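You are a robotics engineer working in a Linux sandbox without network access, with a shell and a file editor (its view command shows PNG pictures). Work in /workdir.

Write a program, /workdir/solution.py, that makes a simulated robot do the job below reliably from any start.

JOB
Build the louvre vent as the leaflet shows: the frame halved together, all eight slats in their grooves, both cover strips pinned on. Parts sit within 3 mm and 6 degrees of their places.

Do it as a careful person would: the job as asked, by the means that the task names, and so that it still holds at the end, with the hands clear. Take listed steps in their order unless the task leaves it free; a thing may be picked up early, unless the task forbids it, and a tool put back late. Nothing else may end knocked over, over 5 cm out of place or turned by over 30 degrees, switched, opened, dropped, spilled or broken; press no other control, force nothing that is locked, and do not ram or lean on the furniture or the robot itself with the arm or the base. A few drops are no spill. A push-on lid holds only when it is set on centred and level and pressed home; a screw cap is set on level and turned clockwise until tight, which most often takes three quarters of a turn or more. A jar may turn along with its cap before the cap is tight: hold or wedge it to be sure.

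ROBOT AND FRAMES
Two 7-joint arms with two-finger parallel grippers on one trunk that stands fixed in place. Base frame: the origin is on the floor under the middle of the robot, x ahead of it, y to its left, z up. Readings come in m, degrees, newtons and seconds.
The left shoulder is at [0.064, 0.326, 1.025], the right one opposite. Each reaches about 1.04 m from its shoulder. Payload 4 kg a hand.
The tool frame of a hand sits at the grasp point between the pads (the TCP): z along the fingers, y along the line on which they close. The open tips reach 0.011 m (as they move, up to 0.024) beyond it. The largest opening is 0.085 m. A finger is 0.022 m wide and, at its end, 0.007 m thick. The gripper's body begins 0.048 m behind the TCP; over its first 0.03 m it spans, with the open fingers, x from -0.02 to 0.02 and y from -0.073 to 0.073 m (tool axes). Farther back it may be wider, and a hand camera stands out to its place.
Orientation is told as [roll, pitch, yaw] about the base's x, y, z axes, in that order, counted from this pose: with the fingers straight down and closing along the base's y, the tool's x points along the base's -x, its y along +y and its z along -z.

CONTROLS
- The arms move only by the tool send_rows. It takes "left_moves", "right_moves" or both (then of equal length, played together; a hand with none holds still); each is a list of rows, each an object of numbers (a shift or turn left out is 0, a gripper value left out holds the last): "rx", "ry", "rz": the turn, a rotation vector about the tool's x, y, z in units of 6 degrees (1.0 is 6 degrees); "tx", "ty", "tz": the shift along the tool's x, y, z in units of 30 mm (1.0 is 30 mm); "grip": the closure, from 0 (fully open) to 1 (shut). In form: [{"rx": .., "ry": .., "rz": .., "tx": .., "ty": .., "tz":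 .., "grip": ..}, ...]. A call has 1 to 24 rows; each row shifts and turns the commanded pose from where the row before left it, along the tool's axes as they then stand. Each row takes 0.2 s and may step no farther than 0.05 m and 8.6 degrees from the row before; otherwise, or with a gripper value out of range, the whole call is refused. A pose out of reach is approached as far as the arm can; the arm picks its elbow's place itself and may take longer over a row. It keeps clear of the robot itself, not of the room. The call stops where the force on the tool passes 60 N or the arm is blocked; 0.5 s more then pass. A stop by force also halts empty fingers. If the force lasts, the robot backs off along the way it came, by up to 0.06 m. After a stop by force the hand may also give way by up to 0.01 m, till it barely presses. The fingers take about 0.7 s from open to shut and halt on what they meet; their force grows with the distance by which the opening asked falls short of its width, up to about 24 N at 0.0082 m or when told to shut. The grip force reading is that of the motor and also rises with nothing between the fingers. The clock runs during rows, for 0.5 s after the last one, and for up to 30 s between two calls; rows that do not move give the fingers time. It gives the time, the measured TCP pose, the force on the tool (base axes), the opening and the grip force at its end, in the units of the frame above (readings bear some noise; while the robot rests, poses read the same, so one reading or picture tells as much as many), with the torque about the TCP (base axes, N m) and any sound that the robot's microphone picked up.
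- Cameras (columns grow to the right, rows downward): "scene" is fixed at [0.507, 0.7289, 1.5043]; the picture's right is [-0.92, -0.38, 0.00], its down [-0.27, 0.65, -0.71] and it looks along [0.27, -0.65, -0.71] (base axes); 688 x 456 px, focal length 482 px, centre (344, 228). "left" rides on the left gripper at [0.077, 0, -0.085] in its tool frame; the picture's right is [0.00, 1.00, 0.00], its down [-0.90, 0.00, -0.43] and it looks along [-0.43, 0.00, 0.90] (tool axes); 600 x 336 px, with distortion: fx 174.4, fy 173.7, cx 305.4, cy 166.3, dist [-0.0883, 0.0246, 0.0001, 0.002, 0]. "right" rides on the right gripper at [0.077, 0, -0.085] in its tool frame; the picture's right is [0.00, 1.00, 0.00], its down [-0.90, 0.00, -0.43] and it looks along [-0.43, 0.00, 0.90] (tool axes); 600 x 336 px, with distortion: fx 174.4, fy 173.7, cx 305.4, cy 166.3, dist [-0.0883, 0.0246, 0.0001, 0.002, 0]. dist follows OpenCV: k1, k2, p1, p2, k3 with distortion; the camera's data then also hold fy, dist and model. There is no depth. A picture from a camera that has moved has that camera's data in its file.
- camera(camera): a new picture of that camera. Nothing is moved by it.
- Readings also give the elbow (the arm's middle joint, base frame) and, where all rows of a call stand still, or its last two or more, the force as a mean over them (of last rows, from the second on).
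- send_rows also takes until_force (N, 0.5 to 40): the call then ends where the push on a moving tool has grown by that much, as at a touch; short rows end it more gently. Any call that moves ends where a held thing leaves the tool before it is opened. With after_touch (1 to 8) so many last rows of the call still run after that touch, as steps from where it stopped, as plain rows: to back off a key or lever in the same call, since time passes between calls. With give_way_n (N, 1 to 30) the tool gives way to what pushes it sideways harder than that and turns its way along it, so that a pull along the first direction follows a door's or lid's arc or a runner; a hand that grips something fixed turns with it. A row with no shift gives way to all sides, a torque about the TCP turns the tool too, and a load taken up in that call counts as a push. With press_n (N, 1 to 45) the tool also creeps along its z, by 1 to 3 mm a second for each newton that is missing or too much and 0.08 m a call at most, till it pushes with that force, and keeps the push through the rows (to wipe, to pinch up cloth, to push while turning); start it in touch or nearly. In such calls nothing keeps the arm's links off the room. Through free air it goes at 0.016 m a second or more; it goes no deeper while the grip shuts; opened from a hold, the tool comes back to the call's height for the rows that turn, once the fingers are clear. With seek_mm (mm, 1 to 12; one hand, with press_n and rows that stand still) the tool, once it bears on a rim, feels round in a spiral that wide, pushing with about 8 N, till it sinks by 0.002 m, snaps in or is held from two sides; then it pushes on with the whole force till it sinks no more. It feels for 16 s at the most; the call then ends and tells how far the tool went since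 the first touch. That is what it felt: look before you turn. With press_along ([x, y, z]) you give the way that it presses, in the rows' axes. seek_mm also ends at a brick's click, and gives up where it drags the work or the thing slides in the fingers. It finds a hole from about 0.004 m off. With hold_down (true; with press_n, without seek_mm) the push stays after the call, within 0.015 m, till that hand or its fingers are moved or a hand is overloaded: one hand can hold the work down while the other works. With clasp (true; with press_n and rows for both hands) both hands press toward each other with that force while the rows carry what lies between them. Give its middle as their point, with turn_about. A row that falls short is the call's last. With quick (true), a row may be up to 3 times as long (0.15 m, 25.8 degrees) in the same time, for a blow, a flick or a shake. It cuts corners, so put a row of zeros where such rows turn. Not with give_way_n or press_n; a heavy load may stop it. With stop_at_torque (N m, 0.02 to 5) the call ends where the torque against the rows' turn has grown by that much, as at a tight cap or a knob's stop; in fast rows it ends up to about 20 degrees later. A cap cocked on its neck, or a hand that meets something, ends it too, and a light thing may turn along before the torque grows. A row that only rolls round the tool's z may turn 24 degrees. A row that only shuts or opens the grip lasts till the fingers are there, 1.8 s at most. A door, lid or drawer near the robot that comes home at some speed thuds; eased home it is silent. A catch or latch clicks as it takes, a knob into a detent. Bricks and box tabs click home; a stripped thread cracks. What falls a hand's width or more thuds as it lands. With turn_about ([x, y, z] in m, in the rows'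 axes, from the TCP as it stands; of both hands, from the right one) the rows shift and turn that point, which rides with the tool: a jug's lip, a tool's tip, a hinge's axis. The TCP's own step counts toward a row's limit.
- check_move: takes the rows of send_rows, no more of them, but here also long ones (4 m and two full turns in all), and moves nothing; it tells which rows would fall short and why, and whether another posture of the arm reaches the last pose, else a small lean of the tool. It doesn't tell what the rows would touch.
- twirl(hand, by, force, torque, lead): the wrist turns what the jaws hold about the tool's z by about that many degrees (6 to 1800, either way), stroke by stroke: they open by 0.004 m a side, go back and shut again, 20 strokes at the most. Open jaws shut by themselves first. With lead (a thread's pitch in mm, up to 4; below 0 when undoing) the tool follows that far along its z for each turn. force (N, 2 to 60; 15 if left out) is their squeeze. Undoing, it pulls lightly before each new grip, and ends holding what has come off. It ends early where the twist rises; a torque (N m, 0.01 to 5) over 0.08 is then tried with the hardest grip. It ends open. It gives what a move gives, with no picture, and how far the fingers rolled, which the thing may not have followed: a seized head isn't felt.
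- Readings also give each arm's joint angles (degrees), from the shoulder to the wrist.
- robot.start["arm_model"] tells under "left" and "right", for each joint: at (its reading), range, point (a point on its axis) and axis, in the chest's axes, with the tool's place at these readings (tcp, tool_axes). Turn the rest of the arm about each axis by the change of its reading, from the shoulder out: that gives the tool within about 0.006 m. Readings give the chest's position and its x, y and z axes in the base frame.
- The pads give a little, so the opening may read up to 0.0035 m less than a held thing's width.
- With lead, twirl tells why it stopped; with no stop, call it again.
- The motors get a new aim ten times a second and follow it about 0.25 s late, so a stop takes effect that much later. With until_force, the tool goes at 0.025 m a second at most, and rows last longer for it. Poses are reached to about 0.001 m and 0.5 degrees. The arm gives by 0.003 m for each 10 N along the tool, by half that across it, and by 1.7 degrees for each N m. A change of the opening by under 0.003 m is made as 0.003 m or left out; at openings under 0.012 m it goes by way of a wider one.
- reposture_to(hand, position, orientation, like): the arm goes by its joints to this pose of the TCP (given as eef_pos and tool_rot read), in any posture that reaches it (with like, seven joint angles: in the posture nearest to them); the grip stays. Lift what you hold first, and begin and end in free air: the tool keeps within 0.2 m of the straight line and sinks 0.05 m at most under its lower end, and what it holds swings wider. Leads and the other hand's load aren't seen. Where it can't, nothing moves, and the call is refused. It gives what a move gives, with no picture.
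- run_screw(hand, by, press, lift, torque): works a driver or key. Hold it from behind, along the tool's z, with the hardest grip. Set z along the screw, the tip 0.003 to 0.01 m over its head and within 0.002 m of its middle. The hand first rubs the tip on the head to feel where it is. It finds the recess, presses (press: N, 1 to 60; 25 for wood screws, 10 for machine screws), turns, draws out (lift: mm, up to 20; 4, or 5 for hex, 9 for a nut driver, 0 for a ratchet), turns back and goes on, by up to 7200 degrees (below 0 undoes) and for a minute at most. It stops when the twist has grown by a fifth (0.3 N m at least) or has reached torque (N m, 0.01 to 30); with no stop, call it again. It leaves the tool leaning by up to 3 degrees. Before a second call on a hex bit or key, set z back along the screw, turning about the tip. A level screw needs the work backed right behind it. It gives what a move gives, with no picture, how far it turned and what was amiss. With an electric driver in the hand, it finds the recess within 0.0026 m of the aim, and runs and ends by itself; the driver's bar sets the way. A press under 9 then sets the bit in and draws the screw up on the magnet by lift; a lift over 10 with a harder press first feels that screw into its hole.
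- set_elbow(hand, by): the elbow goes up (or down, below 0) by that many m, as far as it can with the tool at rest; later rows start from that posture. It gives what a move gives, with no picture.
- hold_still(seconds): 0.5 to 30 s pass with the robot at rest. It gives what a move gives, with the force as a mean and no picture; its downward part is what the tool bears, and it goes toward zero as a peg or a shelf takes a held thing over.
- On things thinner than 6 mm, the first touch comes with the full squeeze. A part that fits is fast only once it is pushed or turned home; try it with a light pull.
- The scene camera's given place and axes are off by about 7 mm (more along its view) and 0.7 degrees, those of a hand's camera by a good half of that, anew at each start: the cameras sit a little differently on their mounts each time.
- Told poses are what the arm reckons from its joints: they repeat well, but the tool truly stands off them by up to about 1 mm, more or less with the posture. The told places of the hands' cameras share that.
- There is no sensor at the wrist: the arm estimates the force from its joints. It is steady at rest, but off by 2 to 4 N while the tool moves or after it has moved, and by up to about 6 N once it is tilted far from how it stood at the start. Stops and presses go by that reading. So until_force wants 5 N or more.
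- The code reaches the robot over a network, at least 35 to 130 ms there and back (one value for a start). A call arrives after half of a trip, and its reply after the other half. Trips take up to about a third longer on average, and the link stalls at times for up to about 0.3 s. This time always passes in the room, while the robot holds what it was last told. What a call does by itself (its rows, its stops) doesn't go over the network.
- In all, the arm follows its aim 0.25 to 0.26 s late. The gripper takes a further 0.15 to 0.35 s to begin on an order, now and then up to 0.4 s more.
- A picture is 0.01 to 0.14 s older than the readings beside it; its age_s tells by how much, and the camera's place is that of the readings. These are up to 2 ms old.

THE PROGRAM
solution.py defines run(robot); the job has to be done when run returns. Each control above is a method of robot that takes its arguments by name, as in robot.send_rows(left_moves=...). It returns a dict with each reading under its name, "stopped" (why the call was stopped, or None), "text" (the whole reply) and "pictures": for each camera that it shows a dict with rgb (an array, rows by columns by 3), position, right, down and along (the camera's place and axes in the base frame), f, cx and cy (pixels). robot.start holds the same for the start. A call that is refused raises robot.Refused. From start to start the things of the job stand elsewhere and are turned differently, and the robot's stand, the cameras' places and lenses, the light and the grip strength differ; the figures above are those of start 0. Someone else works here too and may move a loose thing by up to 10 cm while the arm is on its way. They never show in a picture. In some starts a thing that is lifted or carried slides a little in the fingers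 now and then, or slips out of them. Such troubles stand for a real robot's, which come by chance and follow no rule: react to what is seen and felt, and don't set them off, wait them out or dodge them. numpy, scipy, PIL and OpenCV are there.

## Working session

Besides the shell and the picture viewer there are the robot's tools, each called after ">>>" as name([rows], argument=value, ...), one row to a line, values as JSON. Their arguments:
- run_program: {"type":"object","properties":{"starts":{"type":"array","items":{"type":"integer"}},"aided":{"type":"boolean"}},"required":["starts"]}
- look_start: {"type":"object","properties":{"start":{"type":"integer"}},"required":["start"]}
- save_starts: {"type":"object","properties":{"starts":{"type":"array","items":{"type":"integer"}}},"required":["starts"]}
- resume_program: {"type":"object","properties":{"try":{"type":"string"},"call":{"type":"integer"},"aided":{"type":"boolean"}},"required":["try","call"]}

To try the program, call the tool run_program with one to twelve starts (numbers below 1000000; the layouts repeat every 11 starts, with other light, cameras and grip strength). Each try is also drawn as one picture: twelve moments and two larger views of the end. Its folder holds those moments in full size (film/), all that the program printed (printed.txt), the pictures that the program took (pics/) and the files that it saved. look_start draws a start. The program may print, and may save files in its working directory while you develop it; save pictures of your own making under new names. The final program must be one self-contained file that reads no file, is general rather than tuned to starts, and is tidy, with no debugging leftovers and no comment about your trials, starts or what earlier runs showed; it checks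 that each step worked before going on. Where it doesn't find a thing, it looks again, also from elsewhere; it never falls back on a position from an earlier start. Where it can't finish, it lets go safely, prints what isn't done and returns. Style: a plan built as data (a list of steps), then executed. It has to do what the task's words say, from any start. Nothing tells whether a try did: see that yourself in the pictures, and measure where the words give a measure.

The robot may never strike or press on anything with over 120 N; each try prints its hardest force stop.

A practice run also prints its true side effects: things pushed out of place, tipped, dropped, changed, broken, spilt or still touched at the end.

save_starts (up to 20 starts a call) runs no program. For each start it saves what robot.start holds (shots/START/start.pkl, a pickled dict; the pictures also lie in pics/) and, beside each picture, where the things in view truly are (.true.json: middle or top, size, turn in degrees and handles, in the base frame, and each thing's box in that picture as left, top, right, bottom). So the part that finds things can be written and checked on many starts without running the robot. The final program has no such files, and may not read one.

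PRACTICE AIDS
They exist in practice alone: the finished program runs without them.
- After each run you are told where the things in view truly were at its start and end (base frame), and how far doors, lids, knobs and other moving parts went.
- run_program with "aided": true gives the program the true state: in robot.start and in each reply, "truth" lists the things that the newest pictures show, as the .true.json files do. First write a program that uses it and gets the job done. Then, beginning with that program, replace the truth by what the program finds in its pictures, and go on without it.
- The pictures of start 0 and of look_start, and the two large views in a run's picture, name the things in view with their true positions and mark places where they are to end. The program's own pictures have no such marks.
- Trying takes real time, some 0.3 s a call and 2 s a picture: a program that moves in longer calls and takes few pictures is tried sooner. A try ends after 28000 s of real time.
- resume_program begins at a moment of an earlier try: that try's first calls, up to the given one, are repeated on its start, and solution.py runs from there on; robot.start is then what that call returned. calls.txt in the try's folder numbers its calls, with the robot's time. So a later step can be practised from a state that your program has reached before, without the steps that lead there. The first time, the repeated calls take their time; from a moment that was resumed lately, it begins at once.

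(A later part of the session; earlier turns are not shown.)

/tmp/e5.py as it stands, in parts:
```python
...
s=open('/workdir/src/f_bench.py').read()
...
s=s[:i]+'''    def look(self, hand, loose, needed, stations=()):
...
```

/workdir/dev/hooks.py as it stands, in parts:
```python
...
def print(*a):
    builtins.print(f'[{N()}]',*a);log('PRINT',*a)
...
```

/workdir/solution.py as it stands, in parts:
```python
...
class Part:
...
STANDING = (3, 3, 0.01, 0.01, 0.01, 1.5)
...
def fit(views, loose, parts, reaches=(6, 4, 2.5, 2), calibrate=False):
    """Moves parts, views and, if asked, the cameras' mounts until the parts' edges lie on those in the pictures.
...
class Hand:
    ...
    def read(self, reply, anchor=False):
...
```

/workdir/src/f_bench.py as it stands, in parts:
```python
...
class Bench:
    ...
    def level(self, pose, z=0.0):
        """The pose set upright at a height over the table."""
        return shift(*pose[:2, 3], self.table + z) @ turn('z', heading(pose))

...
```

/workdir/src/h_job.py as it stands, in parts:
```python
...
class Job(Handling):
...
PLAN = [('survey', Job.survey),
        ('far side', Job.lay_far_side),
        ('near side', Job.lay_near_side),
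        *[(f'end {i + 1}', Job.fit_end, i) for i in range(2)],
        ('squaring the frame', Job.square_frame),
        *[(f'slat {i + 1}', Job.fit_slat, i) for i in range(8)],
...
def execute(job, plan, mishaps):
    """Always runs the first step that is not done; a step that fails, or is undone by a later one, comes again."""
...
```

```bash
cd /workdir && sed -n 900,1400p solution.py
```

```text
def bar_pinches(shape, pose):
    """The ways to pinch a bar from above, across its thickness or its height, squarely or askew.

    Taken askew by its narrow faces it turns square in the fingers; taken by its wide ones it stays as it lies.
    """
    size = abs(shape.size @ shape.axes[:3, :3]).round()
    for square, skew in itertools.product(range(0, 360, 90), range(-45, 46, 15)):
        across, deep = size[:0:-1] if square % 180 else size[1:]
        inset, sine, cosine = min(deep / 2, 6), np.sin(np.radians(abs(skew))), np.cos(np.radians(skew))
        face = shape.axes @ turn('x', square) @ shift(z=deep / 2 - inset)
        askew, stays = face @ turn('x', skew), abs(skew) > np.degrees(np.arctan2(deep, across))
        if tilt(pose @ askew) > 52 or (stays and abs(skew) > 30):
            continue
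        span = across * cosine + 2 * inset * sine
        for lean, yaw, overlap in itertools.product((-28, -14, 0, 14, 28), (0, 180), (3.5, 5, 6.5, 9, 12)):
            corner = 11 * np.sin(np.radians(abs(lean)))
            depth = overlap - corner + across / 2 * sine - inset * cosine
            tool = shift(z=-depth) @ stance(yaw, lean) @ shift(z=-finger_reach(across))
            for x, margin in itertools.product(range(-60, 61, 15), (3.5, 8)):
                merit = 0.7 * min(overlap - corner / 2, 9) - 0.06 * abs(skew) - abs(x) * size.prod() / 2e6
                approach = askew @ shift(x) @ tool
                yield Pinch(merit, approach, approach if stays else face @ shift(x) @ tool,
                            span if stays else across, round(span + 2 * margin))


def pin_pinches(pose):
    """The ways to pinch a pin from above: across its head or shank, along its Y, or from end to end."""
    centred = [(shift(z=31) @ stance(0, lean), HEAD, 0.01 * abs(lean))
               for lean in (50, 35, 20, 0, -15, -30, -45, -60, -75, -90)]
    centred += [(shift(z=z) @ stance(0, lean), 7.5, 1.2)
                for z in (5, 11) for lean in (90, 115, 140, 180, -140, -115, -90)]
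    centred += [(shift(z=19) @ turn('y', skew - 90) @ stance(yaw), 38, 2) for yaw in (-90, 90) for skew in (0, 12)]
    for (tool, width, cost), azimuth in itertools.product(centred, range(0, 360, 10)):
        spin = turn('z', azimuth)
        if tilt(pose @ spin @ tool) > 125:
            for x, beyond, margin in itertools.product((-8.5, -4.5, 0, 4.5, 8.5), (2, 3.5, 5, 7), (6, 14)):
                hold = tool @ shift(x, 0, beyond - finger_reach(width))
                yield Pinch(0.8 * beyond - 0.03 * x * x - cost, spin @ hold, hold, width, round(width + margin))


# ---------------------------------------------------------------- the bench: where things are, and the way between them

HOME = {'left': (shift(480, 360, 1020) @ stance(20), (-27, 26, -60, 79, 22, 88, 135)),
        'right': (shift(480, -400, 1020) @ stance(-60), (-15, 18, -25, 90, 8, 75, 115))}
# Where the hands look over the table from: x, y, height, yaw, lean, roll.
TOUR = {'right': [(660, -130, 210, 0, 12, 0), (700, -250, 140, -20, 30, 15), (690, -380, 200, -90, 0, 12),
                  (720, -260, 130, -170, -25, 0), (690, -70, 160, -90, -20, 15)],
        'left': [(660, 290, 210, 0, 12, 0), (680, 390, 190, 90, 0, -12), (720, 330, 120, 10, 28, -15),
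                 (660, 60, 130, -10, 25, 35)]}
# How the left hand looks at one spot from all round: yaw, lean, roll. The right hand mirrors it.
ROUND = [(0, 30, 0), (0, 10, 38), (0, 10, -38), (90, 25, -10), (90, -30, -10)]
# A look is fitted closely first and, failing that, widely: pixels searched in each round, and the least freedom.
FITS = [((6, 4, 2.5, 2), 0), ((14, 10, 6, 4, 2.5, 2), (10, 10, 0, 0, 0, 4))]
FOUND = 0.2  # the share of clues at which a search has found its part


class Bench:
    def __init__(self, robot):
        self.left, self.right = self.hands = Hand(robot, 'left'), Hand(robot, 'right')
        self.rng = np.random.default_rng(1)
        self.table = 740.0  # a first guess; the survey measures it
        self.far, self.near = Part('far side', FAR_SIDE), Part('near side', NEAR_SIDE)
        self.ends = [Part(f'end {i + 1}', END) for i in range(2)]
        self.slats = [Part(f'slat {i + 1}', SLAT) for i in range(8)]
        self.strips = [Part(f'cover strip {i + 1}', STRIP) for i in range(2)]
        self.pins = [Part(f'pin {i + 1}', PIN) for i in range(4)]
        self.rack, self.block = Part('slat rack', RACK), Part('pin block', BLOCK)
        self.leaflet = Part('leaflet', LEAFLET)
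        self.parts = [self.far, self.near, *self.ends, *self.slats, *self.strips, *self.pins,
                      self.rack, self.block, self.leaflet]
        self.frame = Part('frame', FRAME)  # what has been built rides on it
        self.done = set()                  # names of steps; a step that fits a part has that part's name

    def other(self, hand):
        return self.right if hand is self.left else self.left

    def holder(self, part):
        return next((hand for hand in self.hands if hand.load is part), None)

    def known(self, *but):
        """The parts that lie at known places."""
        return [part for part in self.parts
                if part.pose is not None and not part.astray and not self.holder(part) and part not in but]

    def level(self, pose, z=0.0):
        """The pose set upright at a height over the table."""
        return shift(*pose[:2, 3], self.table + z) @ turn('z', heading(pose))

    def span(self, y, inset=0.0):
        """The pose of a bar from the near side to the far side at their own Y."""
        far, near = carry(self.far.pose, (-inset, y, 0)), carry(self.near.pose, (inset, y, 0))
        return shift(*(far + near) / 2) @ turn('z', np.degrees(np.arctan2(*(far - near)[1::-1])))

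    # ------------------------------------------------------------ getting about

    def room(self, tool, opening, parts):
        """The least gap between the gripper at a pose and the table or the parts."""
        return gaps(carry(tool, gripper_points(round(opening))), parts, self.table).min()

    def ceiling(self):
        """The height at which things are carried."""
        tops = [carry(part.pose, part.shape.corners)[:, 2].max() for part in self.known(self.leaflet)]
        return max([self.table + (90 if any(part.astray for part in self.parts) else 50), *tops]) + 12

    def rise(self, tool, load):
        """How far the tool has to be raised to clear everything on the table; load holds points that it carries."""
        lowest = carry(tool, [*gripper_points(40), *load])[:, 2].min()
        return max(0, self.ceiling() + (0 if len(load) else 15) - lowest)

    def excess(self, hand, tool, load):
        """By how many mm the tool is too far out for the arm, and too near the leaflet."""
        leaflet = [self.leaflet] * (self.leaflet.pose is not None)
        gap = gaps(carry(tool, np.vstack([gripper_points(40), *load])), leaflet, 0).min()
        return np.maximum([hand.stretch(tool) - REACH, 10 - gap], 0)

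    def way(self, hand, start, goal, load=()):
        """Tool poses that lead to the goal over everything on the table, and round the front of the leaflet."""
        raised = lambda pose: shift(z=self.rise(pose, load)) @ pose
        first, last, yaws = raised(start), raised(goal), (hand.yaw(start), hand.yaw(goal))
        middle = blend(first, last, 0.5)
        if abs(yaws[1] - yaws[0]) > 120:
            middle = shift(620, hand.side * max(0, hand.side * middle[1, 3]), self.table + 130) @ stance(np.mean(yaws))
        allowed = np.maximum(self.excess(hand, first, load), self.excess(hand, last, load)) + 1
        for back in range(0, 161, 20):
            over = first, raised(shift(-back) @ middle), last
            between = [blend(a, b, share) for a, b in zip(over, over[1:]) for share in np.linspace(0, 1, 9)]
            if all((self.excess(hand, pose, load) < allowed).all() for pose in between):
                break
        sag = max(self.rise(pose, load) for pose in between)
        return [shift(z=sag) @ pose for pose in over] + [goal]

    def travel(self, hand, goal, opening=None):
        """Takes the tool to the goal; the other hand gets out of the way first unless it holds something."""
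        other = self.other(hand)
        if not other.load and norm((other.at - HOME[other.name][0])[:3, 3]) > 20 and goal is not HOME[hand.name][0]:
            self.park(other)
        if hand.move(*self.way(hand, hand.at, goal, hand.load_points), opening=opening, pace=30 if hand.load else 45):
            raise Trouble(f'the {hand.name} arm was stopped on its way')

    def park(self, hand):
        self.travel(hand, HOME[hand.name][0])

    def view_from(self, hand, tool):
        """A picture from the pose, or from as near it as the hand can safely go."""
        tool = shift(z=self.rise(tool, hand.load_points)) @ tool
        while self.excess(hand, tool, hand.load_points).any() and tool[0, 3] > 500:
            tool = shift(-10, np.clip(330 * hand.side - tool[1, 3], -4, 4)) @ tool
        self.travel(hand, tool, opening=None if hand.load else 0)
        return hand.view()

    # ------------------------------------------------------------ checking on things

    def look(self, hand, loose, needed, stations=()):
        """Measures the loose parts and the hand's load, from where the hand is or from the stations.

        Needed parts that aren't there are marked as astray. Returns the tally of each part's edges.
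        """
        views, loose = [self.view_from(hand, tool) for tool in stations] or [hand.view()], dict(loose)
        if hand.load:
            loose[hand.load] = IN_HAND.get(hand.load.shape, np.where(slack(hand.grip), 4, 0.4))
        tally, missed = self.measure(views, loose, needed, hand.load)
        for part in missed:
            self.mislay(part)
        if missed:
            raise Trouble(f'the {missed[0].name} is not where it was')
        hand.warp = views[-1].warp
        return tally

    def measure(self, views, loose, needed, load=None):
        """Fits the loose parts to the views. Returns the tally and the needed parts that were missed.

        After a miss all poses are as before. It is no miss if the load hides too much of a part to tell.
        A side is not fitted widely, since its grooves repeat and it could settle a groove off.
        """
        before = {part: part.pose for part in [*self.parts, self.frame]}
        for reaches, least in FITS[:1] if self.far in needed or self.near in needed else FITS:
            eased = {part: free if part.base in loose or part is load else np.maximum(free, least)
                     for part, free in loose.items()}
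            tally = fit(views, eased, self.known() + [load] * bool(load), reaches)
            tally[self.frame] = sum((tally[part] for part in loose if part.base is self.frame), np.zeros((2, 2)))
            missed = [part for part in needed if not confirmed(tally[part]) and (tally[part][0, 1] > 11 or not load)]
            if not missed:
                break
            for part, pose in before.items():
                part.pose = pose
            for view in views:
                view.warp = np.eye(4)
        return tally, missed

    def mislay(self, part):
        """Marks a part to be searched for. Once the frame has a joint, its bars go astray only with it."""
        if part.base is self.frame and part.shape.colour is RED:
            part = self.frame
        if part is self.frame and not any(end.base is part for end in self.ends):
            self.near.base = self.far.base = None
            self.mislay(self.near)
            part = self.far
        part.astray = True
        self.done.discard('squaring the frame' if part is self.frame else part.name)

    def frame_freedom(self, loosely=False):
        """How freely the frame and the bars on it may move in a look."""
        jointed = all(end.base is self.frame for end in self.ends) and not loosely
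        freedoms = {NEAR_SIDE: STILL, FAR_SIDE: RACKING, END: JOINTED, STRIP: LAID} if jointed else {}
        return {self.frame: STANDING, **{part: freedoms.get(part.shape, LAID) for part in self.known()
                                         if part.base is self.frame and part.shape not in (SLAT, PIN)}}

    # ------------------------------------------------------------ the first look at everything

    def tour(self, wander=0.0):
        aside = lambda: shift(*self.rng.uniform(-wander, wander, 2))
        return [self.view_from(hand, aside() @ shift(x, y, self.table + z) @ stance(*angles))
                for hand in (self.right, self.left) for x, y, z, *angles in TOUR[hand.name]]

    def survey(self):
        """Finds all parts, the table's height, the true places of the hands' cameras and a site for the vent."""
        again = self.far.pose is not None
        for hand in (self.right, self.left):
            if again:
                self.park(hand)
            hand.reposture(*HOME[hand.name])
        views = self.tour(20 * again)
        boards = [part for part in self.parts if len(part.shape.edges)]
        self.identify(views)
        fit(views, dict.fromkeys(boards, (30, 30, 10, 0.01, 0.01, 10)), boards, (12, 9, 6, 4, 2.5, 2), calibrate=True)
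        self.table = np.mean([part.pose[2, 3] for part in [self.far, self.near, *self.ends, *self.strips]])
        self.leaflet.pose = find_leaflet(views, self.table)
        self.touch_table()
        for view in views:
            view.warp = np.eye(4)
        self.identify(views)
        tally = fit(views, dict.fromkeys(boards, UNKNOWN), boards, (5, 3, 2, 2), calibrate=True)
        for part in boards:
            if not confirmed(tally[part]):
                raise Trouble(f'the {part.name} was not found')
        self.rack.pose = self.level(blend(self.slats[0].pose, self.slats[-1].pose, 0.5))
        for slat in self.slats:
            slat.base = self.rack
        for pin, y in zip(self.pins, PIN_ROW):
            pin.pose, pin.base = self.block.pose @ shift(0, y, BLOCK_FLOOR), self.block
        self.homes = {part: part.pose for part in self.parts}
        self.edge = table_edge(views, self.table)
        self.frame.pose = self.site = self.choose_site()
        self.left.margin = self.right.margin = 4

    def identify(self, views):
        found = []

        def take(shape, top, count, order, **options):
            poses = []
            for pose in find_bars(views, shape, self.table + top, **options):
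                if len(poses) < count and all(clearance(shape, pose, other) > -4 for other in found):
                    poses.append(pose)
                    found.append(Part('', shape, pose))
            if len(poses) < count:
                raise Trouble('not all parts were found')
            return sorted(poses, key=lambda pose: -pose[order, 3])

        self.far.pose, self.near.pose = take(FAR_SIDE, HEIGHT, 2, 0)
        self.ends[0].pose, self.ends[1].pose = take(END, HEIGHT, 2, 1)
        self.strips[0].pose, self.strips[1].pose = take(STRIP, 12, 2, 1, headings=range(-135, -44, 3))
        row, = take(SLAT, RACK_FLOOR + 42, 1, 1, row=SLAT_ROW)
        self.block.pose, = take(BLOCK, 20, 1, 1)
        for slat, y in zip(self.slats, SLAT_ROW):
            slat.pose = row @ shift(y=y)

    def touch_table(self):
        """Pictures give heights only roughly, so the near side's top is touched."""
        hand = self.right
        tool = lambda z: fingertip(self.level(self.near.pose, HEIGHT + z) @ shift(-2, -40), -90, -15)
        self.travel(hand, tool(6))
        short = hand.feel(tool(-8), 1.5)
        hand.move(tool(30))
        if not 2 < short < 13:
            raise Trouble('the near side was not felt where it was seen')
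        self.table += short - 8

    def choose_site(self):
        """A free place for the vent at which both arms reach all that they have to."""
        things = [*self.ends, *self.strips, self.slats[0], self.block]

        def cost(site):
            room = min(clearance(FRAME, site, thing) for thing in things)
            front = carry(site, [(-104, -164, 0), (-104, 164, 0)])[:, 0].min() - self.edge
            reach = max(self.left.stretch(site @ shift(y=SLAT_ROW[0]) @ SEAT @ shift(z=55) @ USUAL[SLAT][0]),
                        self.right.stretch(site @ shift(0, JOINT_Y, 55) @ USUAL[END][0]))
            return reach + 5 * max(0, 25 - room) + 5 * max(0, 10 - front) + 0.5 * abs(heading(site))

        return min((shift(x, y, self.table) @ turn('z', angle) for x in range(620, 711, 10)
                    for y in range(-40, 51, 10) for angle in range(-21, 4, 3)), key=cost)

    # ------------------------------------------------------------ searching for what fell or was moved

    def look_round(self, spot):
        """Views of a spot from several sides, fitted to the parts that are known."""
        spot = shift(*spot[:2], self.table + 20)
        hand = min(self.hands, key=lambda hand: (not hand.load, hand.stretch(spot @ DOWN)))
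        views = [self.view_from(hand, spot @ stance(*angles * (hand.side, 1, hand.side)) @ shift(-48, 0, -125))
                 for angles in ROUND + self.rng.uniform(-5, 5, (len(ROUND), 3))]
        loose = {part: LAID for part in self.known(self.leaflet) if not part.upset and part.base is not self.frame}
        if not self.frame.astray:
            loose.update(self.frame_freedom())
        fit(views, {part: free for part, free in loose.items() if part.shape is not PIN}, self.known())
        return views

    def find(self, part, views):
        """Moves a part, and those that ride on it, to where it is now: near its last place, or else anywhere."""
        riders = [other for other in self.parts if other.base is part]
        shape, known = laden_shape(part, riders) if riders else part.shape, self.known(part, *riders)
        middle = lambda pose: (pose @ shape.axes)[:2, 3]
        seek = lambda views, spots: search(views, shape, known, self.table, spots, self.rng, bool(riders))
        pose, share = seek(views, self.rng.normal(middle(part.pose), 60, (80000, 2)))
        if share < FOUND:
            pose, share = seek(views + self.tour(20), self.rng.uniform((510, -560), (900, 560), (250000, 2)))
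        if share < 1.5 * FOUND or norm(middle(pose) - middle(part.pose)) > 45:
            views = self.look_round(middle(pose))
            pose, share = seek(views, self.rng.normal(middle(pose), 15, (30000, 2)))
        if share < FOUND:
            raise Trouble(f'the {part.name} was not found')

        def likeness(pose):
            """The search can't tell half turns apart. A standing side's grooves can; else the least change is taken."""
            if shape in (FAR_SIDE, NEAR_SIDE) and tilt(pose) < 10:
                trial = Part('', shape, self.level(pose))
                return fit(views, {trial: STANDING}, known + [trial])[trial][1, 0]
            return 3 * pose[2, 2] + np.trace(pose[:3, :3].T @ part.pose[:3, :3])

        move_with_riders(part, max((pose @ flip for flip in shape.flips + [turn('z', 180)]), key=likeness), self.parts)

    def locate(self, part):
        """Finds a part that is astray. If it stood in the rack or the block, that may be what has moved."""
        views, base = self.look_round((part.pose @ part.shape.axes)[:3, 3]), part.base
        if base in (self.rack, self.block):
            before = part.pose
            self.find(base, views)
            if norm((part.pose - before)[:3, 3]) > 4:
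                part.astray = False
                return
        part.base = None
        if part is not self.frame or self.measure(views, self.frame_freedom(), [part])[1]:
            self.find(part, views)
        part.astray = False
        if part is not self.frame:
            part.upset = not self.stands_ready(part)

    def stands_ready(self, part):
        """Whether a part that was found stands upright on something, within reach of its usual grasp."""
        floor = min((0, RACK_FLOOR, HEIGHT / 2, HEIGHT), key=lambda z: abs(self.table + z - part.pose[2, 3]))
        pose = self.level(part.pose, floor)
        if part.shape is PIN or abs(carry(pose, part.shape.corners) - carry(part.pose, part.shape.corners)).max() > 4.5:
            return False
        for flipped in (pose, pose @ turn('z', 180))[:len(part.shape.flips)]:
            if self.handy(part, flipped):
                part.pose = flipped
                return True
        return False

    def handy(self, part, pose):
        """Whether the usual grasp of a part at a pose is within reach and has room."""
        hand = self.left if part.shape is SLAT else self.right
        hold, opening = USUAL.get(part.shape, (SIDE_GRASP, 40))
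        return hand.reaches(pose @ hold) and self.room(pose @ hold, opening, self.known(part)) > 1


# ---------------------------------------------------------------- taking parts and putting them down

Leg = namedtuple('Leg', 'pose hold rest')  # a held part goes to pose, to be taken over at hold or to rest there
PIN_LET_GO = HEIGHT - 6.5                  # the height of a pin's tip when the fingers let it drop home
BLURRED = {SLAT: np.inf, STRIP: 5.0}       # up to this slide, the grasp tells a held part's place better than a look


class Handling(Bench):
    def pick(self, hand, part, hold=None, opening=None, roll=np.eye(4)):
        """Takes a part that stands upright, by its usual grasp unless another is given."""
        if hold is None:
            hold, opening = USUAL[part.shape]
        tool = lambda rise: part.pose @ roll @ shift(z=rise) @ hold
        sighted = part.base if part.shape is PIN else part
        self.travel(hand, tool(55), opening)
        self.look(hand, {sighted: STANDING}, [sighted])
        self.done.discard(part.name)
        hand.move(tool(30))
        stopped = hand.move(tool(0), until_force=10, contact=True) or hand.short_of(tool(0), -UP) > 2.5
        off = untwist(hold @ inv(hand.pose) @ hand.warp @ part.pose @ roll)
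        if not stopped:
            hand.fingers(0)
        if stopped or abs(hand.width - part.shape.size[:2].min() + 1) > 3:
            self.back_out(hand, opening, tool(55), part)
        hand.take(part, inv(hold) @ twist(off * slack(inv(hold))))

    def back_out(self, hand, opening, goal, part):
        hand.fingers(opening)
        hand.move(goal, pace=15)
        part.fumbles += 1
        self.mislay(part)
        raise Trouble(f'the {part.name} was not caught')

    def note_grip(self, hand, tally):
        """After a look: takes on where the load was seen. Returns how far its nearer corners have slid."""
        corners = carry(hand.grip, hand.load.shape.corners)
        nearer = np.argsort(norm(corners - (77, 0, -85), axis=1))[:4]
        grip = inv(hand.pose) @ hand.load.pose
        slid = norm(carry(grip, hand.load.shape.corners) - corners, axis=1)[nearer].max()
        found, shown = tally[hand.load].sum(0)
        seen = found > 0.4 * shown
        if seen and slid > BLURRED.get(hand.load.shape, 0):
            hand.grip = grip
        hand.load.pose = hand.pose @ hand.grip
        return slid if seen else np.inf

    # ------------------------------------------------------------ parts that lie anyhow

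    def rests(self, part):
        """Places where a held part can be stood up to be taken anew. A pin is laid on the open table on either side."""
        if part.shape is PIN:
            spots = [[shift(660, side * y, self.table) for y in range(260, 481, 20)] for side in (-1, 1)]
            freest = [max(row, key=lambda spot: min(90, *(clearance(PIN, spot, other) for other in self.known(part))))
                      for row in spots]
            return [spot @ shift(z=z) @ turn('z', yaw) @ turn('y', way * angle) @ shift(z=-31)
                    for angle, z in ((90, 12), (120, 14), (60, 22), (140, 16), (30, 32))
                    for way in (1, -1) for spot in freest for yaw in range(0, 360, 45)]
        if part.shape is SLAT:
            places = [end.pose @ shift(z=HEIGHT) for end in self.ends]
        elif part.shape is END:
            places = [self.homes[part], *(self.site @ shift(y=y) for y in range(-200, -301, -25))]
            places = [place for place in places if self.handy(part, place)]
        elif part.shape is STRIP:
            places = [self.homes[part], self.strip_side(part).pose @ shift(z=HEIGHT)]
        else:
            places = [self.site @ shift(JOINT_X if part is self.far else -JOINT_X), self.homes[part]]
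        return [place for place in places
                if gaps(carry(shift(z=5) @ place, part.shape.skin[:, :3]), self.known(part), self.table).min() > 4]

    def pin_holes(self, pin):
        """The pin in its hole at every heading, the handiest first."""
        strip, _, y = self.pin_joint(pin)
        outward = heading(self.near.pose) / 2 + np.copysign(20, y)
        return [shift(*carry(strip.pose, (0, y, PIN_LET_GO - HEIGHT))) @ turn('z', max(outward, -24) + yaw)
                for yaw in sorted(range(-180, 180, 15), key=abs)]

    def pin_joint(self, pin):
        """The strip and the end that a pin goes through, and the Y of that joint."""
        row, column = divmod(self.pins.index(pin), 2)
        return self.strips[row], self.ends[1 - column], JOINT_Y * (2 * column - 1)

    def strip_side(self, strip):
        return (self.far, self.near)[self.strips.index(strip)]

    def routes(self, hand, part, hold, width, rests, swaps):
        """Ways to take a part that is held so to a rest, passing it from hand to hand that often."""
        if not swaps:
            for rest, flip in itertools.product(rests, part.shape.flips):
                tool = rest @ flip @ hold
                if (tilt(tool) > 80 and hand.reaches(tool)
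                        and self.room(shift(z=2) @ tool, width + 10, self.known(part)) > 1.5):
                    yield [Leg(rest @ flip, None, rest)]
            return
        taker, middle = self.other(hand), shift(*self.site[:2, 3], self.ceiling() + 45)
        facing = middle @ turn('x', 45 * hand.side)
        for roll, yaw in itertools.product(range(45, 360, 90), (0, 180)):
            pose = middle @ turn('x', roll) @ turn('z', yaw) @ inv(part.shape.axes)
            giving, (length, across, deep) = pose @ hold, 2 * carry(inv(facing) @ pose, part.shape.corners).max(0)
            if not hand.reaches(giving) or max(giving[2, 2], hand.side * giving[1, 2]) > -0.2:
                continue
            held_at = carry(inv(middle) @ giving, 24 * UP)[0]
            giver = KDTree(carry(giving, gripper_points(round(width) + 20)))
            beside = sorted(held_at + [-48, 48], key=abs)
            for posture, x in itertools.product((stance(0, 22), stance(180, -22)), beside):
                taking = facing @ shift(x, 0, deep / 2 - min(14, 0.45 * deep)) @ posture @ shift(z=-24)
                if (abs(x) < length / 2 - 14 and taker.reaches(taking)
                        and giver.query(carry(taking, gripper_points(50)))[0].min() > 8):
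                    for onward in self.routes(taker, part, inv(pose) @ taking, across, rests, swaps - 1):
                        yield [Leg(pose, inv(pose) @ taking, None)] + onward

    def all_routes(self, hand, part, hold, width, rests):
        """The routes with the fewest passes first."""
        return itertools.chain.from_iterable(self.routes(hand, part, hold, width, rests, swaps)
                                             for swaps in range(1 if part.shape is PIN else 3))

    def choose_route(self, hand, part, hold, width, rests, first=()):
        """The first route that the arm can follow after going through the poses in first."""
        for route in itertools.islice(self.all_routes(hand, part, hold, width, rests), 4):
            load = carry(inv(hold), part.shape.hull)
            if hand.can_follow([*first, *self.way(hand, [hand.at, *first][-1], route[0].pose @ hold, load)]):
                return route
        return None

    def choose_pinch(self, part):
        """The hand and the pinch that take the part most surely as it lies; a pin by its head if that leads home."""
        pinches = list(pin_pinches(part.pose) if part.shape is PIN else bar_pinches(part.shape, part.pose))
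        by_head = [pinch for pinch in pinches if part.shape is PIN and pinch.width == HEAD]
        choice = by_head and self.best_pinch(part, by_head, self.pin_holes(part), 0.5)
        choice = choice or self.best_pinch(part, pinches, self.rests(part), 0.5)
        if (not choice or part.fumbles % 3 == 2) and self.drag(part, pinches):
            self.mislay(part)
            raise Trouble(f'the {part.name} had to be drawn into the open')
        choice = choice or self.best_pinch(part, pinches, self.rests(part), -1.5)
        if not choice:
            self.mislay(part)
```

```bash
cd /workdir && sed -n 1400,1890p solution.py
```

```text
            self.mislay(part)
            raise Trouble(f'the {part.name} lies where the fingers cannot take it')
        return choice

    def best_pinch(self, part, pinches, rests, least):
        """The hand and the best of the pinches that have the least room asked for, and a route to one of the rests."""
        options = [(pinch.merit - 3 * (part.pose @ pinch.approach)[2, 2] + self.rng.normal(0, 0.15), hand, pinch)
                   for pinch in pinches for hand in self.hands if hand.reaches(part.pose @ pinch.approach)]
        known, plenty = self.known(), 4.0
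        ranked, best, unroutable = [], -np.inf, 0
        for merit, hand, pinch in sorted(options, key=lambda option: -option[0]):
            if merit + plenty < best - 1 or len(ranked) > 60 or unroutable > 400:
                break
            tool = part.pose @ pinch.approach
            deepest = tool @ shift(z=finger_reach(pinch.width) - finger_reach(pinch.opening))
            if self.room(deepest, pinch.opening, known) < least:
                continue
            room = min(plenty, *(self.room(deepest @ shift(z=-back), pinch.opening, known) for back in (2, 20)))
            if room > least and merit + room > best - 1:
                route = next(self.all_routes(hand, part, pinch.hold, pinch.width, rests), None)
                unroutable += not route
                if route:
                    ranked.append((merit + room - 1.5 * (len(route) - 1), hand, pinch))
                    best = max(best, ranked[-1][0])
        for _, hand, pinch in sorted(ranked, key=lambda option: -option[0])[:12]:
            tool = part.pose @ pinch.approach
            if self.choose_route(hand, part, pinch.hold, pinch.width, rests, self.way(hand, hand.at, tool)):
                return hand, pinch
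        return None

    def drag(self, part, pinches):
        """Draws a part under the shut finger tips to where it can be pinched. Returns whether there was a way to."""
        start, middle, known = part.pose, part.pose @ part.shape.axes, self.known(part)
        skin = carry(start, part.shape.skin[:, :3])
        if part.shape is PIN and skin[:, 2].min() > self.table + 5:  # it could be pushed through the louvre
            return False
        paths = [[shift(*share * distance * way) for share in np.linspace(0, 1, 8)] for distance in (25, 50, 80, 110)
                 for way in carry(turn('z', heading(middle)), compass(12))
                 if middle[0, 3] + distance * way[0] > self.edge + 40]
        overlap = lambda step: np.maximum(-1.5 - gaps(carry(step, skin), known, self.table), 0).sum()
        for path in sorted(paths, key=lambda path: sum(map(overlap, path)) + 0.2 * norm(path[-1][:3, 3]))[:16]:
            part.pose = path[-1] @ start
            freed = self.best_pinch(part, pinches[self.rng.integers(7)::7], self.rests(part), 3)
            part.pose = start
            spots = sorted(skin, key=lambda spot: 0.3 * norm((spot - (path[1] @ middle)[:3, 3])[:2]) - spot[2])
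            for hand, tool in self.touches(part, spots[:30], path) if freed else ():
                hand.warp = np.eye(4)
                self.travel(hand, shift(z=30) @ tool, 0)
                hand.move(shift(z=2) @ tool, pace=10, contact=True)
                hand.rub(path[-1] @ hand.at, 8)
                hand.move(shift(z=40) @ hand.at, pace=15)
                part.pose, part.fumbles = path[-1] @ start, 0
                return True
        return False

    def touches(self, part, spots, path):
        """The hands and tool poses that can press on a part at one of the spots and follow it along the path."""
        known = self.known(part)
        for spot, lean, yaw, hand in itertools.product(spots, (0, 20, -20, 40), range(-30, 240, 30), self.hands):
            tool = fingertip(shift(*spot), hand.side * yaw, lean)
            above = shift(z=30) @ tool
            if (all(map(hand.reaches, (above, tool, path[-1] @ above))) and self.room(shift(z=2) @ tool, 0, [part]) > 0
                    and all(self.room(step @ tool, 0, known) > 2.5 for step in path)
                    and hand.can_follow([*self.way(hand, hand.at, tool), path[-1] @ tool])):
                yield hand, tool

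    def take_anyhow(self, part):
        """Takes and lifts a part however it lies. Returns the hand that holds it."""
        hand, pinch = self.choose_pinch(part)
        tool, hand.warp = part.pose @ pinch.approach, np.eye(4)
        self.travel(hand, tool @ shift(z=-45), pinch.opening)
        hand.move(tool @ shift(z=-16), pace=15)
        short = hand.feel(tool)
        if short:
            hand.move(tool @ shift(z=-short - 0.7), contact=True)
        if short < 2.5:
            hand.fingers(0)
        if short >= 2.5 or not 0.65 * pinch.width < hand.width < pinch.width + 5:
            self.back_out(hand, pinch.opening, tool @ shift(z=-45), part)
        hand.take(part, inv(pinch.hold))
        length = (part.pose @ part.shape.axes)[:3, 0]
        out = UP if part.shape is PIN else np.cross(length, np.cross(length, tool[:3, 2]))
        if hand.move(shift(*30 * out / norm(out)) @ hand.at, pace=6, until_force=15):
            hand.release(10)
            self.back_out(hand, pinch.opening, tool @ shift(z=-45), part)
        return hand

    def put_aside(self, hand):
        """Stands the hand's load on a rest, from where it can be taken the usual way."""
        part = hand.load
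        route = self.choose_route(hand, part, inv(hand.grip), hand.width, self.rests(part))
        for leg in route or ():
            if leg.hold is not None:
                hand = self.pass_over(hand, leg)
        if route:
            self.travel(hand, shift(z=9) @ leg.pose @ inv(hand.grip))
        self.set_down(hand)
        if route and part.shape is not PIN:
            part.pose, part.upset = leg.rest, False
        else:
            self.mislay(part)

    def set_down(self, hand):
        """Lowers the load until it bears on something, lets go and draws back."""
        goal = shift(z=self.table - 6 - carry(hand.load_at, hand.load.shape.corners)[:, 2].min()) @ hand.at
        hand.move(shift(z=hand.feel(goal) - 0.5) @ goal, contact=True)
        hand.release(12)
        hand.move(hand.at @ shift(z=-45), pace=15)

    def pass_over(self, giver, leg):
        taker, part, tool = self.other(giver), giver.load, leg.pose @ leg.hold
        across = np.ptp(carry(inv(leg.hold), part.shape.corners)[:, 1])
        self.travel(giver, leg.pose @ inv(giver.grip))
        self.travel(taker, tool @ shift(z=-80), across + 28)
        if not taker.move(tool, pace=15, until_force=10):
            taker.fingers(0)
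        caught = across - 4 < taker.width < across + 12
        if caught:
            giver.release(20)
            taker.take(part, inv(leg.hold))
        else:
            taker.fingers(across + 28)
        leaver = giver if caught else taker
        leaver.move(leaver.at @ shift(z=-80), pace=20)
        self.park(leaver)
        if not caught:
            raise Trouble(f'the {part.name} could not be passed to the other hand')
        return taker

    def make_ready(self, part):
        if part.upset:
            self.put_aside(self.take_anyhow(part))
            if part.astray:
                raise Trouble(f'the {part.name} could not be stood up')

    def tidy_up(self, coming=None):
        """Deals with what a mishap left behind. Only a pin stays in the hand, if its own step is coming."""
        while True:
            stray = next((part for part in [self.frame, *self.parts] if part.astray), None)
            laden = [hand for hand in self.hands
                     if hand.load and not (hand.load.shape is PIN and hand.load.name == coming)]
            if stray:
                self.locate(stray)
            elif laden:
                self.put_aside(laden[0])
            else:
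                return


# ---------------------------------------------------------------- the steps of the leaflet

SLID = 2.5  # mm that a part may slide in the fingers before it is taken anew
SLAT_HOPS = (-0.4, -1.0, 0.4, -2.0, 1.4)  # offsets along its length at which a slat tries its grooves in turn
# Offsets at which a pin tries the strip's hole and the end's. Its camera tells the tip's place worst along X.
STRIP_HOPS = sorted(itertools.product((0, 2.2, -2.2, 4.4, -4.4, 6.6, -6.6), (0, 2, -2)),
                    key=lambda hop: np.hypot(hop[0] / 2, hop[1]))
END_HOPS = [(0, 0), *(1.7 * compass(6)[:, :2]), *(3 * compass(8)[:, :2]), (0, 0)]


class Job(Handling):
    def measure_frame(self, loose=(), needed=()):
        """Looks at all that has been built from above."""
        stations = [self.span(y) @ shift(z=130) @ stance(-90, -20) for y in (-150, 0)]
        bars = self.frame_freedom(loosely=True)
        shown = [part for part in bars if part is not self.frame and not self.covered(part)]
        tally = self.look(self.right, {**bars, **dict(loose)}, [*shown, *needed], stations)
        self.frame.pose = self.span(0)
        return tally

    def covered(self, bar):
        """Whether a slat or a strip lies along the top of a bar."""
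        middles = carry(inv(bar.pose), [part.pose[:3, 3] for part in self.known(bar)])
        return (abs(middles - (0, 0, HEIGHT)) < (15, 15, 3)).all(1).any()

    def look_at_frame(self, hand, loose=(), needed=()):
        """Looks from where the hand is, which shows the frame's place but not how it is racked."""
        bars = {part: STILL if part.shape in (FAR_SIDE, NEAR_SIDE, END) else free
                for part, free in self.frame_freedom().items()}
        return self.look(hand, {**bars, **dict(loose)}, [self.frame, *needed])

    def press(self, hand, spot, above, force, yaw=0):
        """Presses with the shut fingers along the spot's Z. Returns how far over the spot they are stopped."""
        tool = lambda z: fingertip(spot @ shift(z=z), yaw, 28)
        hand.move(tool(above + 8), opening=0)
        hand.fingers(0)
        hand.move(tool(-3), pace=4, until_force=force, contact=True)
        height = hand.short_of(tool(0), -spot[:3, 2])
        hand.move(tool(above + 8))
        return height

    # ------------------------------------------------------------ the sides

    def move_side(self, side, goal, *beside):
        """Takes a side to the pose that goal() gives: sliding it if that is close, else just clear of the table."""
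        hand = self.right
        self.make_ready(side)
        for y, angle in [(-20, 0), (-50, 0)] + [(-60, angle) for angle in range(4, 29, 2)]:
            hold = grasp(side.shape, 0, y, 24 - angle / 4, -90, -24)
            roll = shift(-10) @ turn('y', -angle) @ shift(10)
            if hand.stretch(side.pose @ roll @ shift(z=55) @ hold) < REACH - 5:
                break
        start, base = side.pose, side.base
        self.pick(hand, side, hold, 40 + angle, roll)
        lift = 0 if norm((goal() - start)[:3, 3]) < 12 and not angle else 6
        things = [part for part in self.known() if not (base and part.base is base)]
        if any(clearance(side.shape, blend(start, goal(), share), thing) < 5
               for share in np.linspace(0.1, 1, 7) for thing in things):
            self.travel(hand, shift(z=6) @ goal() @ inv(hand.grip))
        else:
            hand.bring(shift(z=lift) @ hand.load_at, pace=10, contact=not lift)
            hand.bring(shift(z=lift) @ goal(), pace=20, contact=not lift)
        self.note_grip(hand, self.look(hand, dict.fromkeys(beside, STANDING), beside))
        hand.bring(shift(z=lift / 2) @ goal(), pace=10, contact=not lift)
        hand.bring(shift(z=-0.7) @ goal(), pace=3, contact=True)
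        hand.release(20)
        side.pose, side.base = self.level(side.pose), base
        hand.move(shift(z=50) @ hand.at)
        self.look(hand, dict.fromkeys([side, *beside], STANDING), [side, *beside])

    def lay_far_side(self):
        goal = self.site @ shift(JOINT_X)
        if min(clearance(FAR_SIDE, blend(self.far.pose, goal, share), self.near) for share in (0, 0.5, 1)) < 45:
            self.move_side(self.near, lambda: self.site @ shift(-JOINT_X))
        self.move_side(self.far, lambda: goal)
        self.done.discard(self.near.name)
        if norm((self.far.pose - goal)[:3, 3]) > 6:
            raise Trouble('the far side does not stand at the site')

    def lay_near_side(self):
        self.move_side(self.near, lambda: self.far.pose @ shift(-2 * JOINT_X), self.far)
        self.frame.pose = self.span(0)
        self.near.base = self.far.base = self.frame

    def side_errors(self, y):
        """By how much the far side stands too far off at a joint, and too far to the left."""
        middle = blend(self.near.pose, self.far.pose, 0.5)
        gap = carry(self.far.pose, (0, y, 0)) - carry(self.near.pose, (0, y, 0))
        return gap @ middle[:3, :2] - (2 * JOINT_X, 0)

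    def align_sides(self, y):
        """Shifts the near side until the notches at a joint are an end's span apart."""
        for _ in range(3):
            self.measure_frame()
            if (abs(self.side_errors(y)) < (1.3, 2.5)).all():
                return
            self.lay_near_side()
            self.done.add(self.near.name)
        raise Trouble('the sides do not stand square to each other')

    # ------------------------------------------------------------ the ends

    def fit_end(self, index):
        """The joints have no lead-in, so the end is tilted into the sides' notches and then slid until it drops."""
        hand, end, y = self.right, self.ends[index], (JOINT_Y, -JOINT_Y)[index]
        self.make_ready(end)
        self.align_sides(y)
        self.pick(hand, end)
        joint = lambda: shift(*self.span(y)[:3, 3]) @ turn('z', heading(blend(self.near.pose, self.far.pose, 0.5)))
        tilted = lambda angle, across, z: joint() @ shift(-3, across - 10, z) @ turn('x', angle) @ shift(y=10)
        self.travel(hand, joint() @ shift(z=52) @ inv(hand.grip))
        if self.note_grip(hand, self.look_at_frame(hand)) > SLID:
            raise Trouble(f'the {end.name} has slid in the fingers')
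        hand.bring(tilted(15, 3, 48), pace=10)
        hand.bring(tilted(15, 3, 41.4), pace=3)
        entered = hand.ease(tilted(15, -1, 41.4), tilted(10, -2, 41.4), tilted(5, -3, 41.4), tilted(0, -4, 41),
                            tilted(0, -4, 36), tilted(0, 0.3, 30), tilted(0, 0, 25))
        if not entered or self.note_grip(hand, self.look(hand, {}, [])) > 2 * SLID:
            hand.move(shift(z=40) @ hand.at, pace=8)
            raise Trouble(f'the {end.name} does not go into its notches')
        hand.release(10)
        end.pose = tilted(0, 0, HEIGHT / 2)
        hand.move(shift(z=30) @ hand.at)
        tip = lambda x, z: fingertip(joint() @ shift(x - 104, 0, z), 0, 28, lowest=False)
        hand.move(tip(-8, 90), opening=0)
        hand.move(tip(-8, 57))
        hand.move(tip(2, 41), pace=1, until_force=10, contact=True)
        hand.move(tip(-8, 45), tip(-8, 90))
        if abs(self.press(hand, joint() @ shift(-10, 0, HEIGHT), 23, 12)) > 2:
            self.mislay(end)
            raise Trouble(f'the {end.name} has not dropped home')
        end.pose, end.base = joint(), self.frame

    def square_frame(self):
        """The joints' play lets the frame rack, so the side that lags is pushed up by its butt."""
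        hand = self.right
        for _ in range(4):
            self.measure_frame()
            skew = self.side_errors(0)[1]
            if abs(skew) < 1.4:
                return
            side = self.near if skew > 0 else self.far
            tip = lambda y: fingertip(side.pose @ shift(0, y - 164, 32), -90, -24, lowest=False)
            self.travel(hand, tip(-7), 0)
            hand.move(tip(abs(skew) + 1), pace=1, until_force=10, contact=True)
            hand.move(tip(-7))
            side.pose = side.pose @ shift(y=abs(skew))
        raise Trouble('the frame does not come square')

    # ------------------------------------------------------------ the slats

    def seat(self, slat):
        return self.span(SLAT_ROW[-1 - self.slats.index(slat)], 7) @ SEAT

    def seated(self, slat, tally):
        """After a look: whether the slat was seen, and standing proud at neither end."""
        proud = carry(inv(self.seat(slat)) @ slat.pose, [(-70, 0, 42), (70, 0, 42)])[:, 2] - 42
        slat.pose = self.seat(slat)
        return confirmed(tally[slat]) and -5 < proud.min() and proud.max() < 2.2

    def in_grooves(self, slat):
        """Whether a slat was found in its own grooves."""
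        middle = carry(inv(self.seat(slat)) @ slat.pose, (0, 0, 21))
        normal = self.seat(slat)[:3, 1] @ slat.pose[:3, 1]
        return abs(normal) > 0.97 and (abs(middle - (0, 0, 24)) < (4, 3, 6)).all()

    def slide_in(self, hand, slat):
        """Lays the held slat against the lower lips of its grooves and slides it down them.

        The last slat is let go early, as the end beside it leaves the fingers no room.
        """
        seat = lambda across, short: self.seat(slat) @ shift(SLAT_HOPS[slat.misses % len(SLAT_HOPS)], across, short)
        self.travel(hand, seat(2, 56) @ inv(hand.grip))
        if self.note_grip(hand, self.look_at_frame(hand)) > SLID:
            raise Trouble(f'the {slat.name} has slid in the fingers')
        hand.bring(seat(2, 51), pace=10)
        strokes = [seat(2, 45), seat(-1.8, 45), seat(-1.5, 38)], [seat(-0.6, 29 if slat is self.slats[-1] else 12)]
        if not all(hand.ease(*stroke, lag=1.3) for stroke in strokes):
            hand.bring(seat(0, 56), pace=6)
            slat.misses += 1
            raise Trouble(f'the {slat.name} does not go into its grooves')
        hand.release(5)
        hand.move(seat(0, 45) @ inv(hand.grip), pace=15)

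    def fit_slat(self, index):
        """Fits a slat unless it is in its grooves. If it doesn't clearly show to be home, it is pressed and felt."""
        hand, slat = self.left, self.slats[index]
        if not self.in_grooves(slat):
            if slat.base is not self.rack:  # a mishap with it may have racked the frame
                self.make_ready(slat)
                self.square_frame()
            self.pick(hand, slat)
            self.slide_in(hand, slat)
            self.done.discard('checking the slats')
        slat.pose, slat.base, slat.upset = self.seat(slat), self.frame, False
        station = self.level(slat.pose, 115) @ shift(y=55) @ stance(90, -20)
        look = lambda: self.look(hand, {**self.frame_freedom(), slat: GROOVED}, [self.frame], [station])
        if self.seated(slat, look()):
            return
        self.travel(hand, fingertip(self.seat(slat) @ shift(z=78), 0, 28))
        felt_home = abs(self.press(hand, self.seat(slat) @ shift(z=42), 26, 10)) < 2
        if not (self.seated(slat, look()) or felt_home):
            self.mislay(slat)
            slat.misses += 1
            raise Trouble(f'the {slat.name} does not lie home in its grooves')

    def check_slats(self):
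        """Has the step of each slat that doesn't clearly lie home come again."""
        tally = self.measure_frame(dict.fromkeys(self.slats, GROOVED))
        self.done -= {slat.name for slat in self.slats if not self.seated(slat, tally)}

    # ------------------------------------------------------------ the cover strips and their pins

    def fit_strip(self, index):
        """Lays a cover strip on its side with its holes over those of the ends."""
        hand, strip = self.right, self.strips[index]
        place = lambda z: self.strip_side(strip).pose @ shift(z=HEIGHT + z)
        self.make_ready(strip)
        self.pick(hand, strip)
        self.travel(hand, place(12) @ inv(hand.grip))
        if self.note_grip(hand, self.look_at_frame(hand)) == np.inf:
            raise Trouble(f'the {strip.name} has slid in the fingers')
        hand.bring(place(3), pace=10)
        hand.bring(place(-0.7), pace=3, contact=True)
        hand.release(14)
        strip.pose, strip.base = self.level(strip.pose, HEIGHT), self.frame
        hand.move(shift(z=50) @ hand.at)
        self.look_at_frame(hand, {strip: STANDING}, [strip])
        holes = [(0, -JOINT_Y, 0), (0, JOINT_Y, 0)]
        if abs(carry(inv(place(0)) @ strip.pose, holes) - holes).max() > 1.6:
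            raise Trouble(f'the holes of the {strip.name} are not over those of the frame')

    def sink(self, hand, mouth, hops, above, depth):
        """Lowers the held pin into a hole, trying beside wherever it bears. Returns the offset that did, or None."""
        for hop in hops:
            tool = lambda z: mouth @ shift(*hop, z) @ inv(hand.grip)
            hand.move(tool(above), pace=10, contact=True)
            if hand.feel(tool(-depth)) < 2.2:
                return shift(*hop)
            hand.move(tool(above), contact=True)
        return None

    def fit_pin(self, index):
        """Feels a pin through the strip into the end, lets it drop and presses it home."""
        pin = self.pins[index]
        strip, end, y = self.pin_joint(pin)
        if pin.upset and not self.holder(pin):
            self.take_anyhow(pin)
        elif not self.holder(pin):
            self.pick(self.left, pin)
        hand = self.holder(pin)
        by_head = abs(hand.width - HEAD) < 4
        route = by_head and self.choose_route(hand, pin, inv(hand.grip), hand.width, self.pin_holes(pin))
        if not route:
            self.put_aside(hand)
            raise Trouble(f'the {pin.name} has to be taken another way')
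        over = lambda point: shift(*point) @ turn('z', heading(route[0].pose))
        self.travel(hand, over(carry(strip.pose, (0, y, 34))) @ inv(hand.grip))
        self.look_at_frame(hand, {self.frame: RESTING}, [strip])
        mouth = lambda z: over(carry(strip.pose, (0, y, 12 + z)))
        hand.bring(mouth(6), pace=10)
        short, hop = hand.feel(mouth(-8) @ inv(hand.grip)), np.eye(4)
        if short > 2.2:
            hand.grip = hand.grip @ shift(z=8 - short)
            hand.bring(mouth(9), pace=10)
            self.note_grip(hand, self.look_at_frame(hand, {self.frame: RESTING}))
            hop = self.sink(hand, mouth(0), STRIP_HOPS, 3, 6)
        if hop is None:
            hand.move(shift(z=25) @ hand.at, pace=10)
            pin.misses += 1
            if pin.upset or pin.misses > 1:
                self.put_aside(hand)
            raise Trouble(f'the {pin.name} does not find its hole')
        joint = carry(end.pose, (np.copysign(JOINT_X, 0.5 - self.strips.index(strip)), 0, HEIGHT))
        self.sink(hand, over(joint) @ hop, END_HOPS, 3, HEIGHT - PIN_LET_GO)
        hand.release(10)
        pin.pose, pin.base, pin.upset = shift(*joint - 14 * UP), self.frame, False
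        hand.move(shift(z=30) @ hand.at, pace=15)
        head, yaw = pin.pose @ shift(z=38), heading(self.pin_holes(pin)[0])
        self.travel(self.left, fingertip(head @ shift(z=24), yaw, 28), 0)
        if not any(abs(self.press(self.left, head, 16, force, yaw)) < 1.7 for force in (10, 25)):
            self.mislay(pin)
            raise Trouble(f'the {pin.name} is not home')

    def withdraw(self):
        for hand in self.hands:
            self.park(hand)

    def let_go(self):
        """Puts down whatever is held and takes the hands away."""
        for hand in self.hands:
            for action in (self.put_aside, self.set_down, self.park):
                if hand.load or action == self.park:
                    try:
                        action(hand)
                    except (Trouble, hand.robot.Refused) as trouble:
                        print(f'While letting go: {trouble}')


# ---------------------------------------------------------------- the plan

TRIES = 12
PLAN = [('survey', Job.survey),
        ('far side', Job.lay_far_side),
        ('near side', Job.lay_near_side),
        *[(f'end {i + 1}', Job.fit_end, i) for i in range(2)],
        ('squaring the frame', Job.square_frame),
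        *[(f'slat {i + 1}', Job.fit_slat, i) for i in range(8)],
        ('checking the slats', Job.check_slats),
        ('squaring the louvre', Job.square_frame),
        *[(f'cover strip {i + 1}', Job.fit_strip, i) for i in range(2)],
        *[(f'pin {i + 1}', Job.fit_pin, i) for i in range(4)],
        ('last check', Job.square_frame),
        ('withdrawing', Job.withdraw)]


def execute(job, plan, mishaps):
    """Always runs the first step that is not done; a step that fails, or is undone by a later one, comes again."""
    failures = dict.fromkeys((name for name, *_ in plan), 0)
    while pending := [step for step in plan if step[0] not in job.done]:
        name, action, *arguments = pending[0]
        if failures[name] == TRIES:
            job.let_go()
            print('Not done:', ', '.join(name for name, *_ in pending))
            return
        try:
            job.tidy_up(name)
            action(job, *arguments)
            job.done.add(name)
        except mishaps as trouble:
            failures[name] += 1
            print(f'{name}: {trouble}')
    print('The louvre vent is built.')


def run(robot):
    execute(Job(robot), PLAN, (Trouble, robot.Refused))
```

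```bash
cd /workdir && python - <<'E'
import re
p='src/f_bench.py'; s=open(p).read()
old="""                trial = Part('', shape, self.level(pose))
                return fit(views, {trial: STANDING}, known + [trial])[trial][1, 0]"""
new="""                stand_in = Part('', shape, self.level(pose))
                return fit(views, {stand_in: STANDING}, known + [stand_in])[stand_in][1, 0]"""
assert old in s; open(p,'w').write(s.replace(old,new))
p='src/d_wsearch.py'; s=open(p).read()
print(s.count('trials')); open(p,'w').write(s.replace('trials','variants'))
p='src/h_job.py'; s=open(p).read()
old="execute(Job(robot), PLAN, (Trouble, robot.Refused))"
new="execute(Job(robot), PLAN, (Trouble, robot.Refused, ValueError))"
assert old in s; open(p,'w').write(s.replace(old,new))
E
./build.sh && wc -l solution.py && awk 'length>120' solution.py | wc -l && grep -n "variants\|stand_in" solution.py; cp solution.py dev/clean_043.py
```

```text
3
1885 solution.py
0
696:            variants = np.repeat(poses, tries, 0) @ changes
697:            scores = rate(variants, rows, blur < 4).reshape(size[:2])
698:            poses = variants.reshape(-1, tries, 4, 4)[np.arange(len(poses)), scores.argmax(1)]
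1225:                stand_in = Part('', shape, self.level(pose))
1226:                return fit(views, {stand_in: STANDING}, known + [stand_in])[stand_in][1, 0]
```

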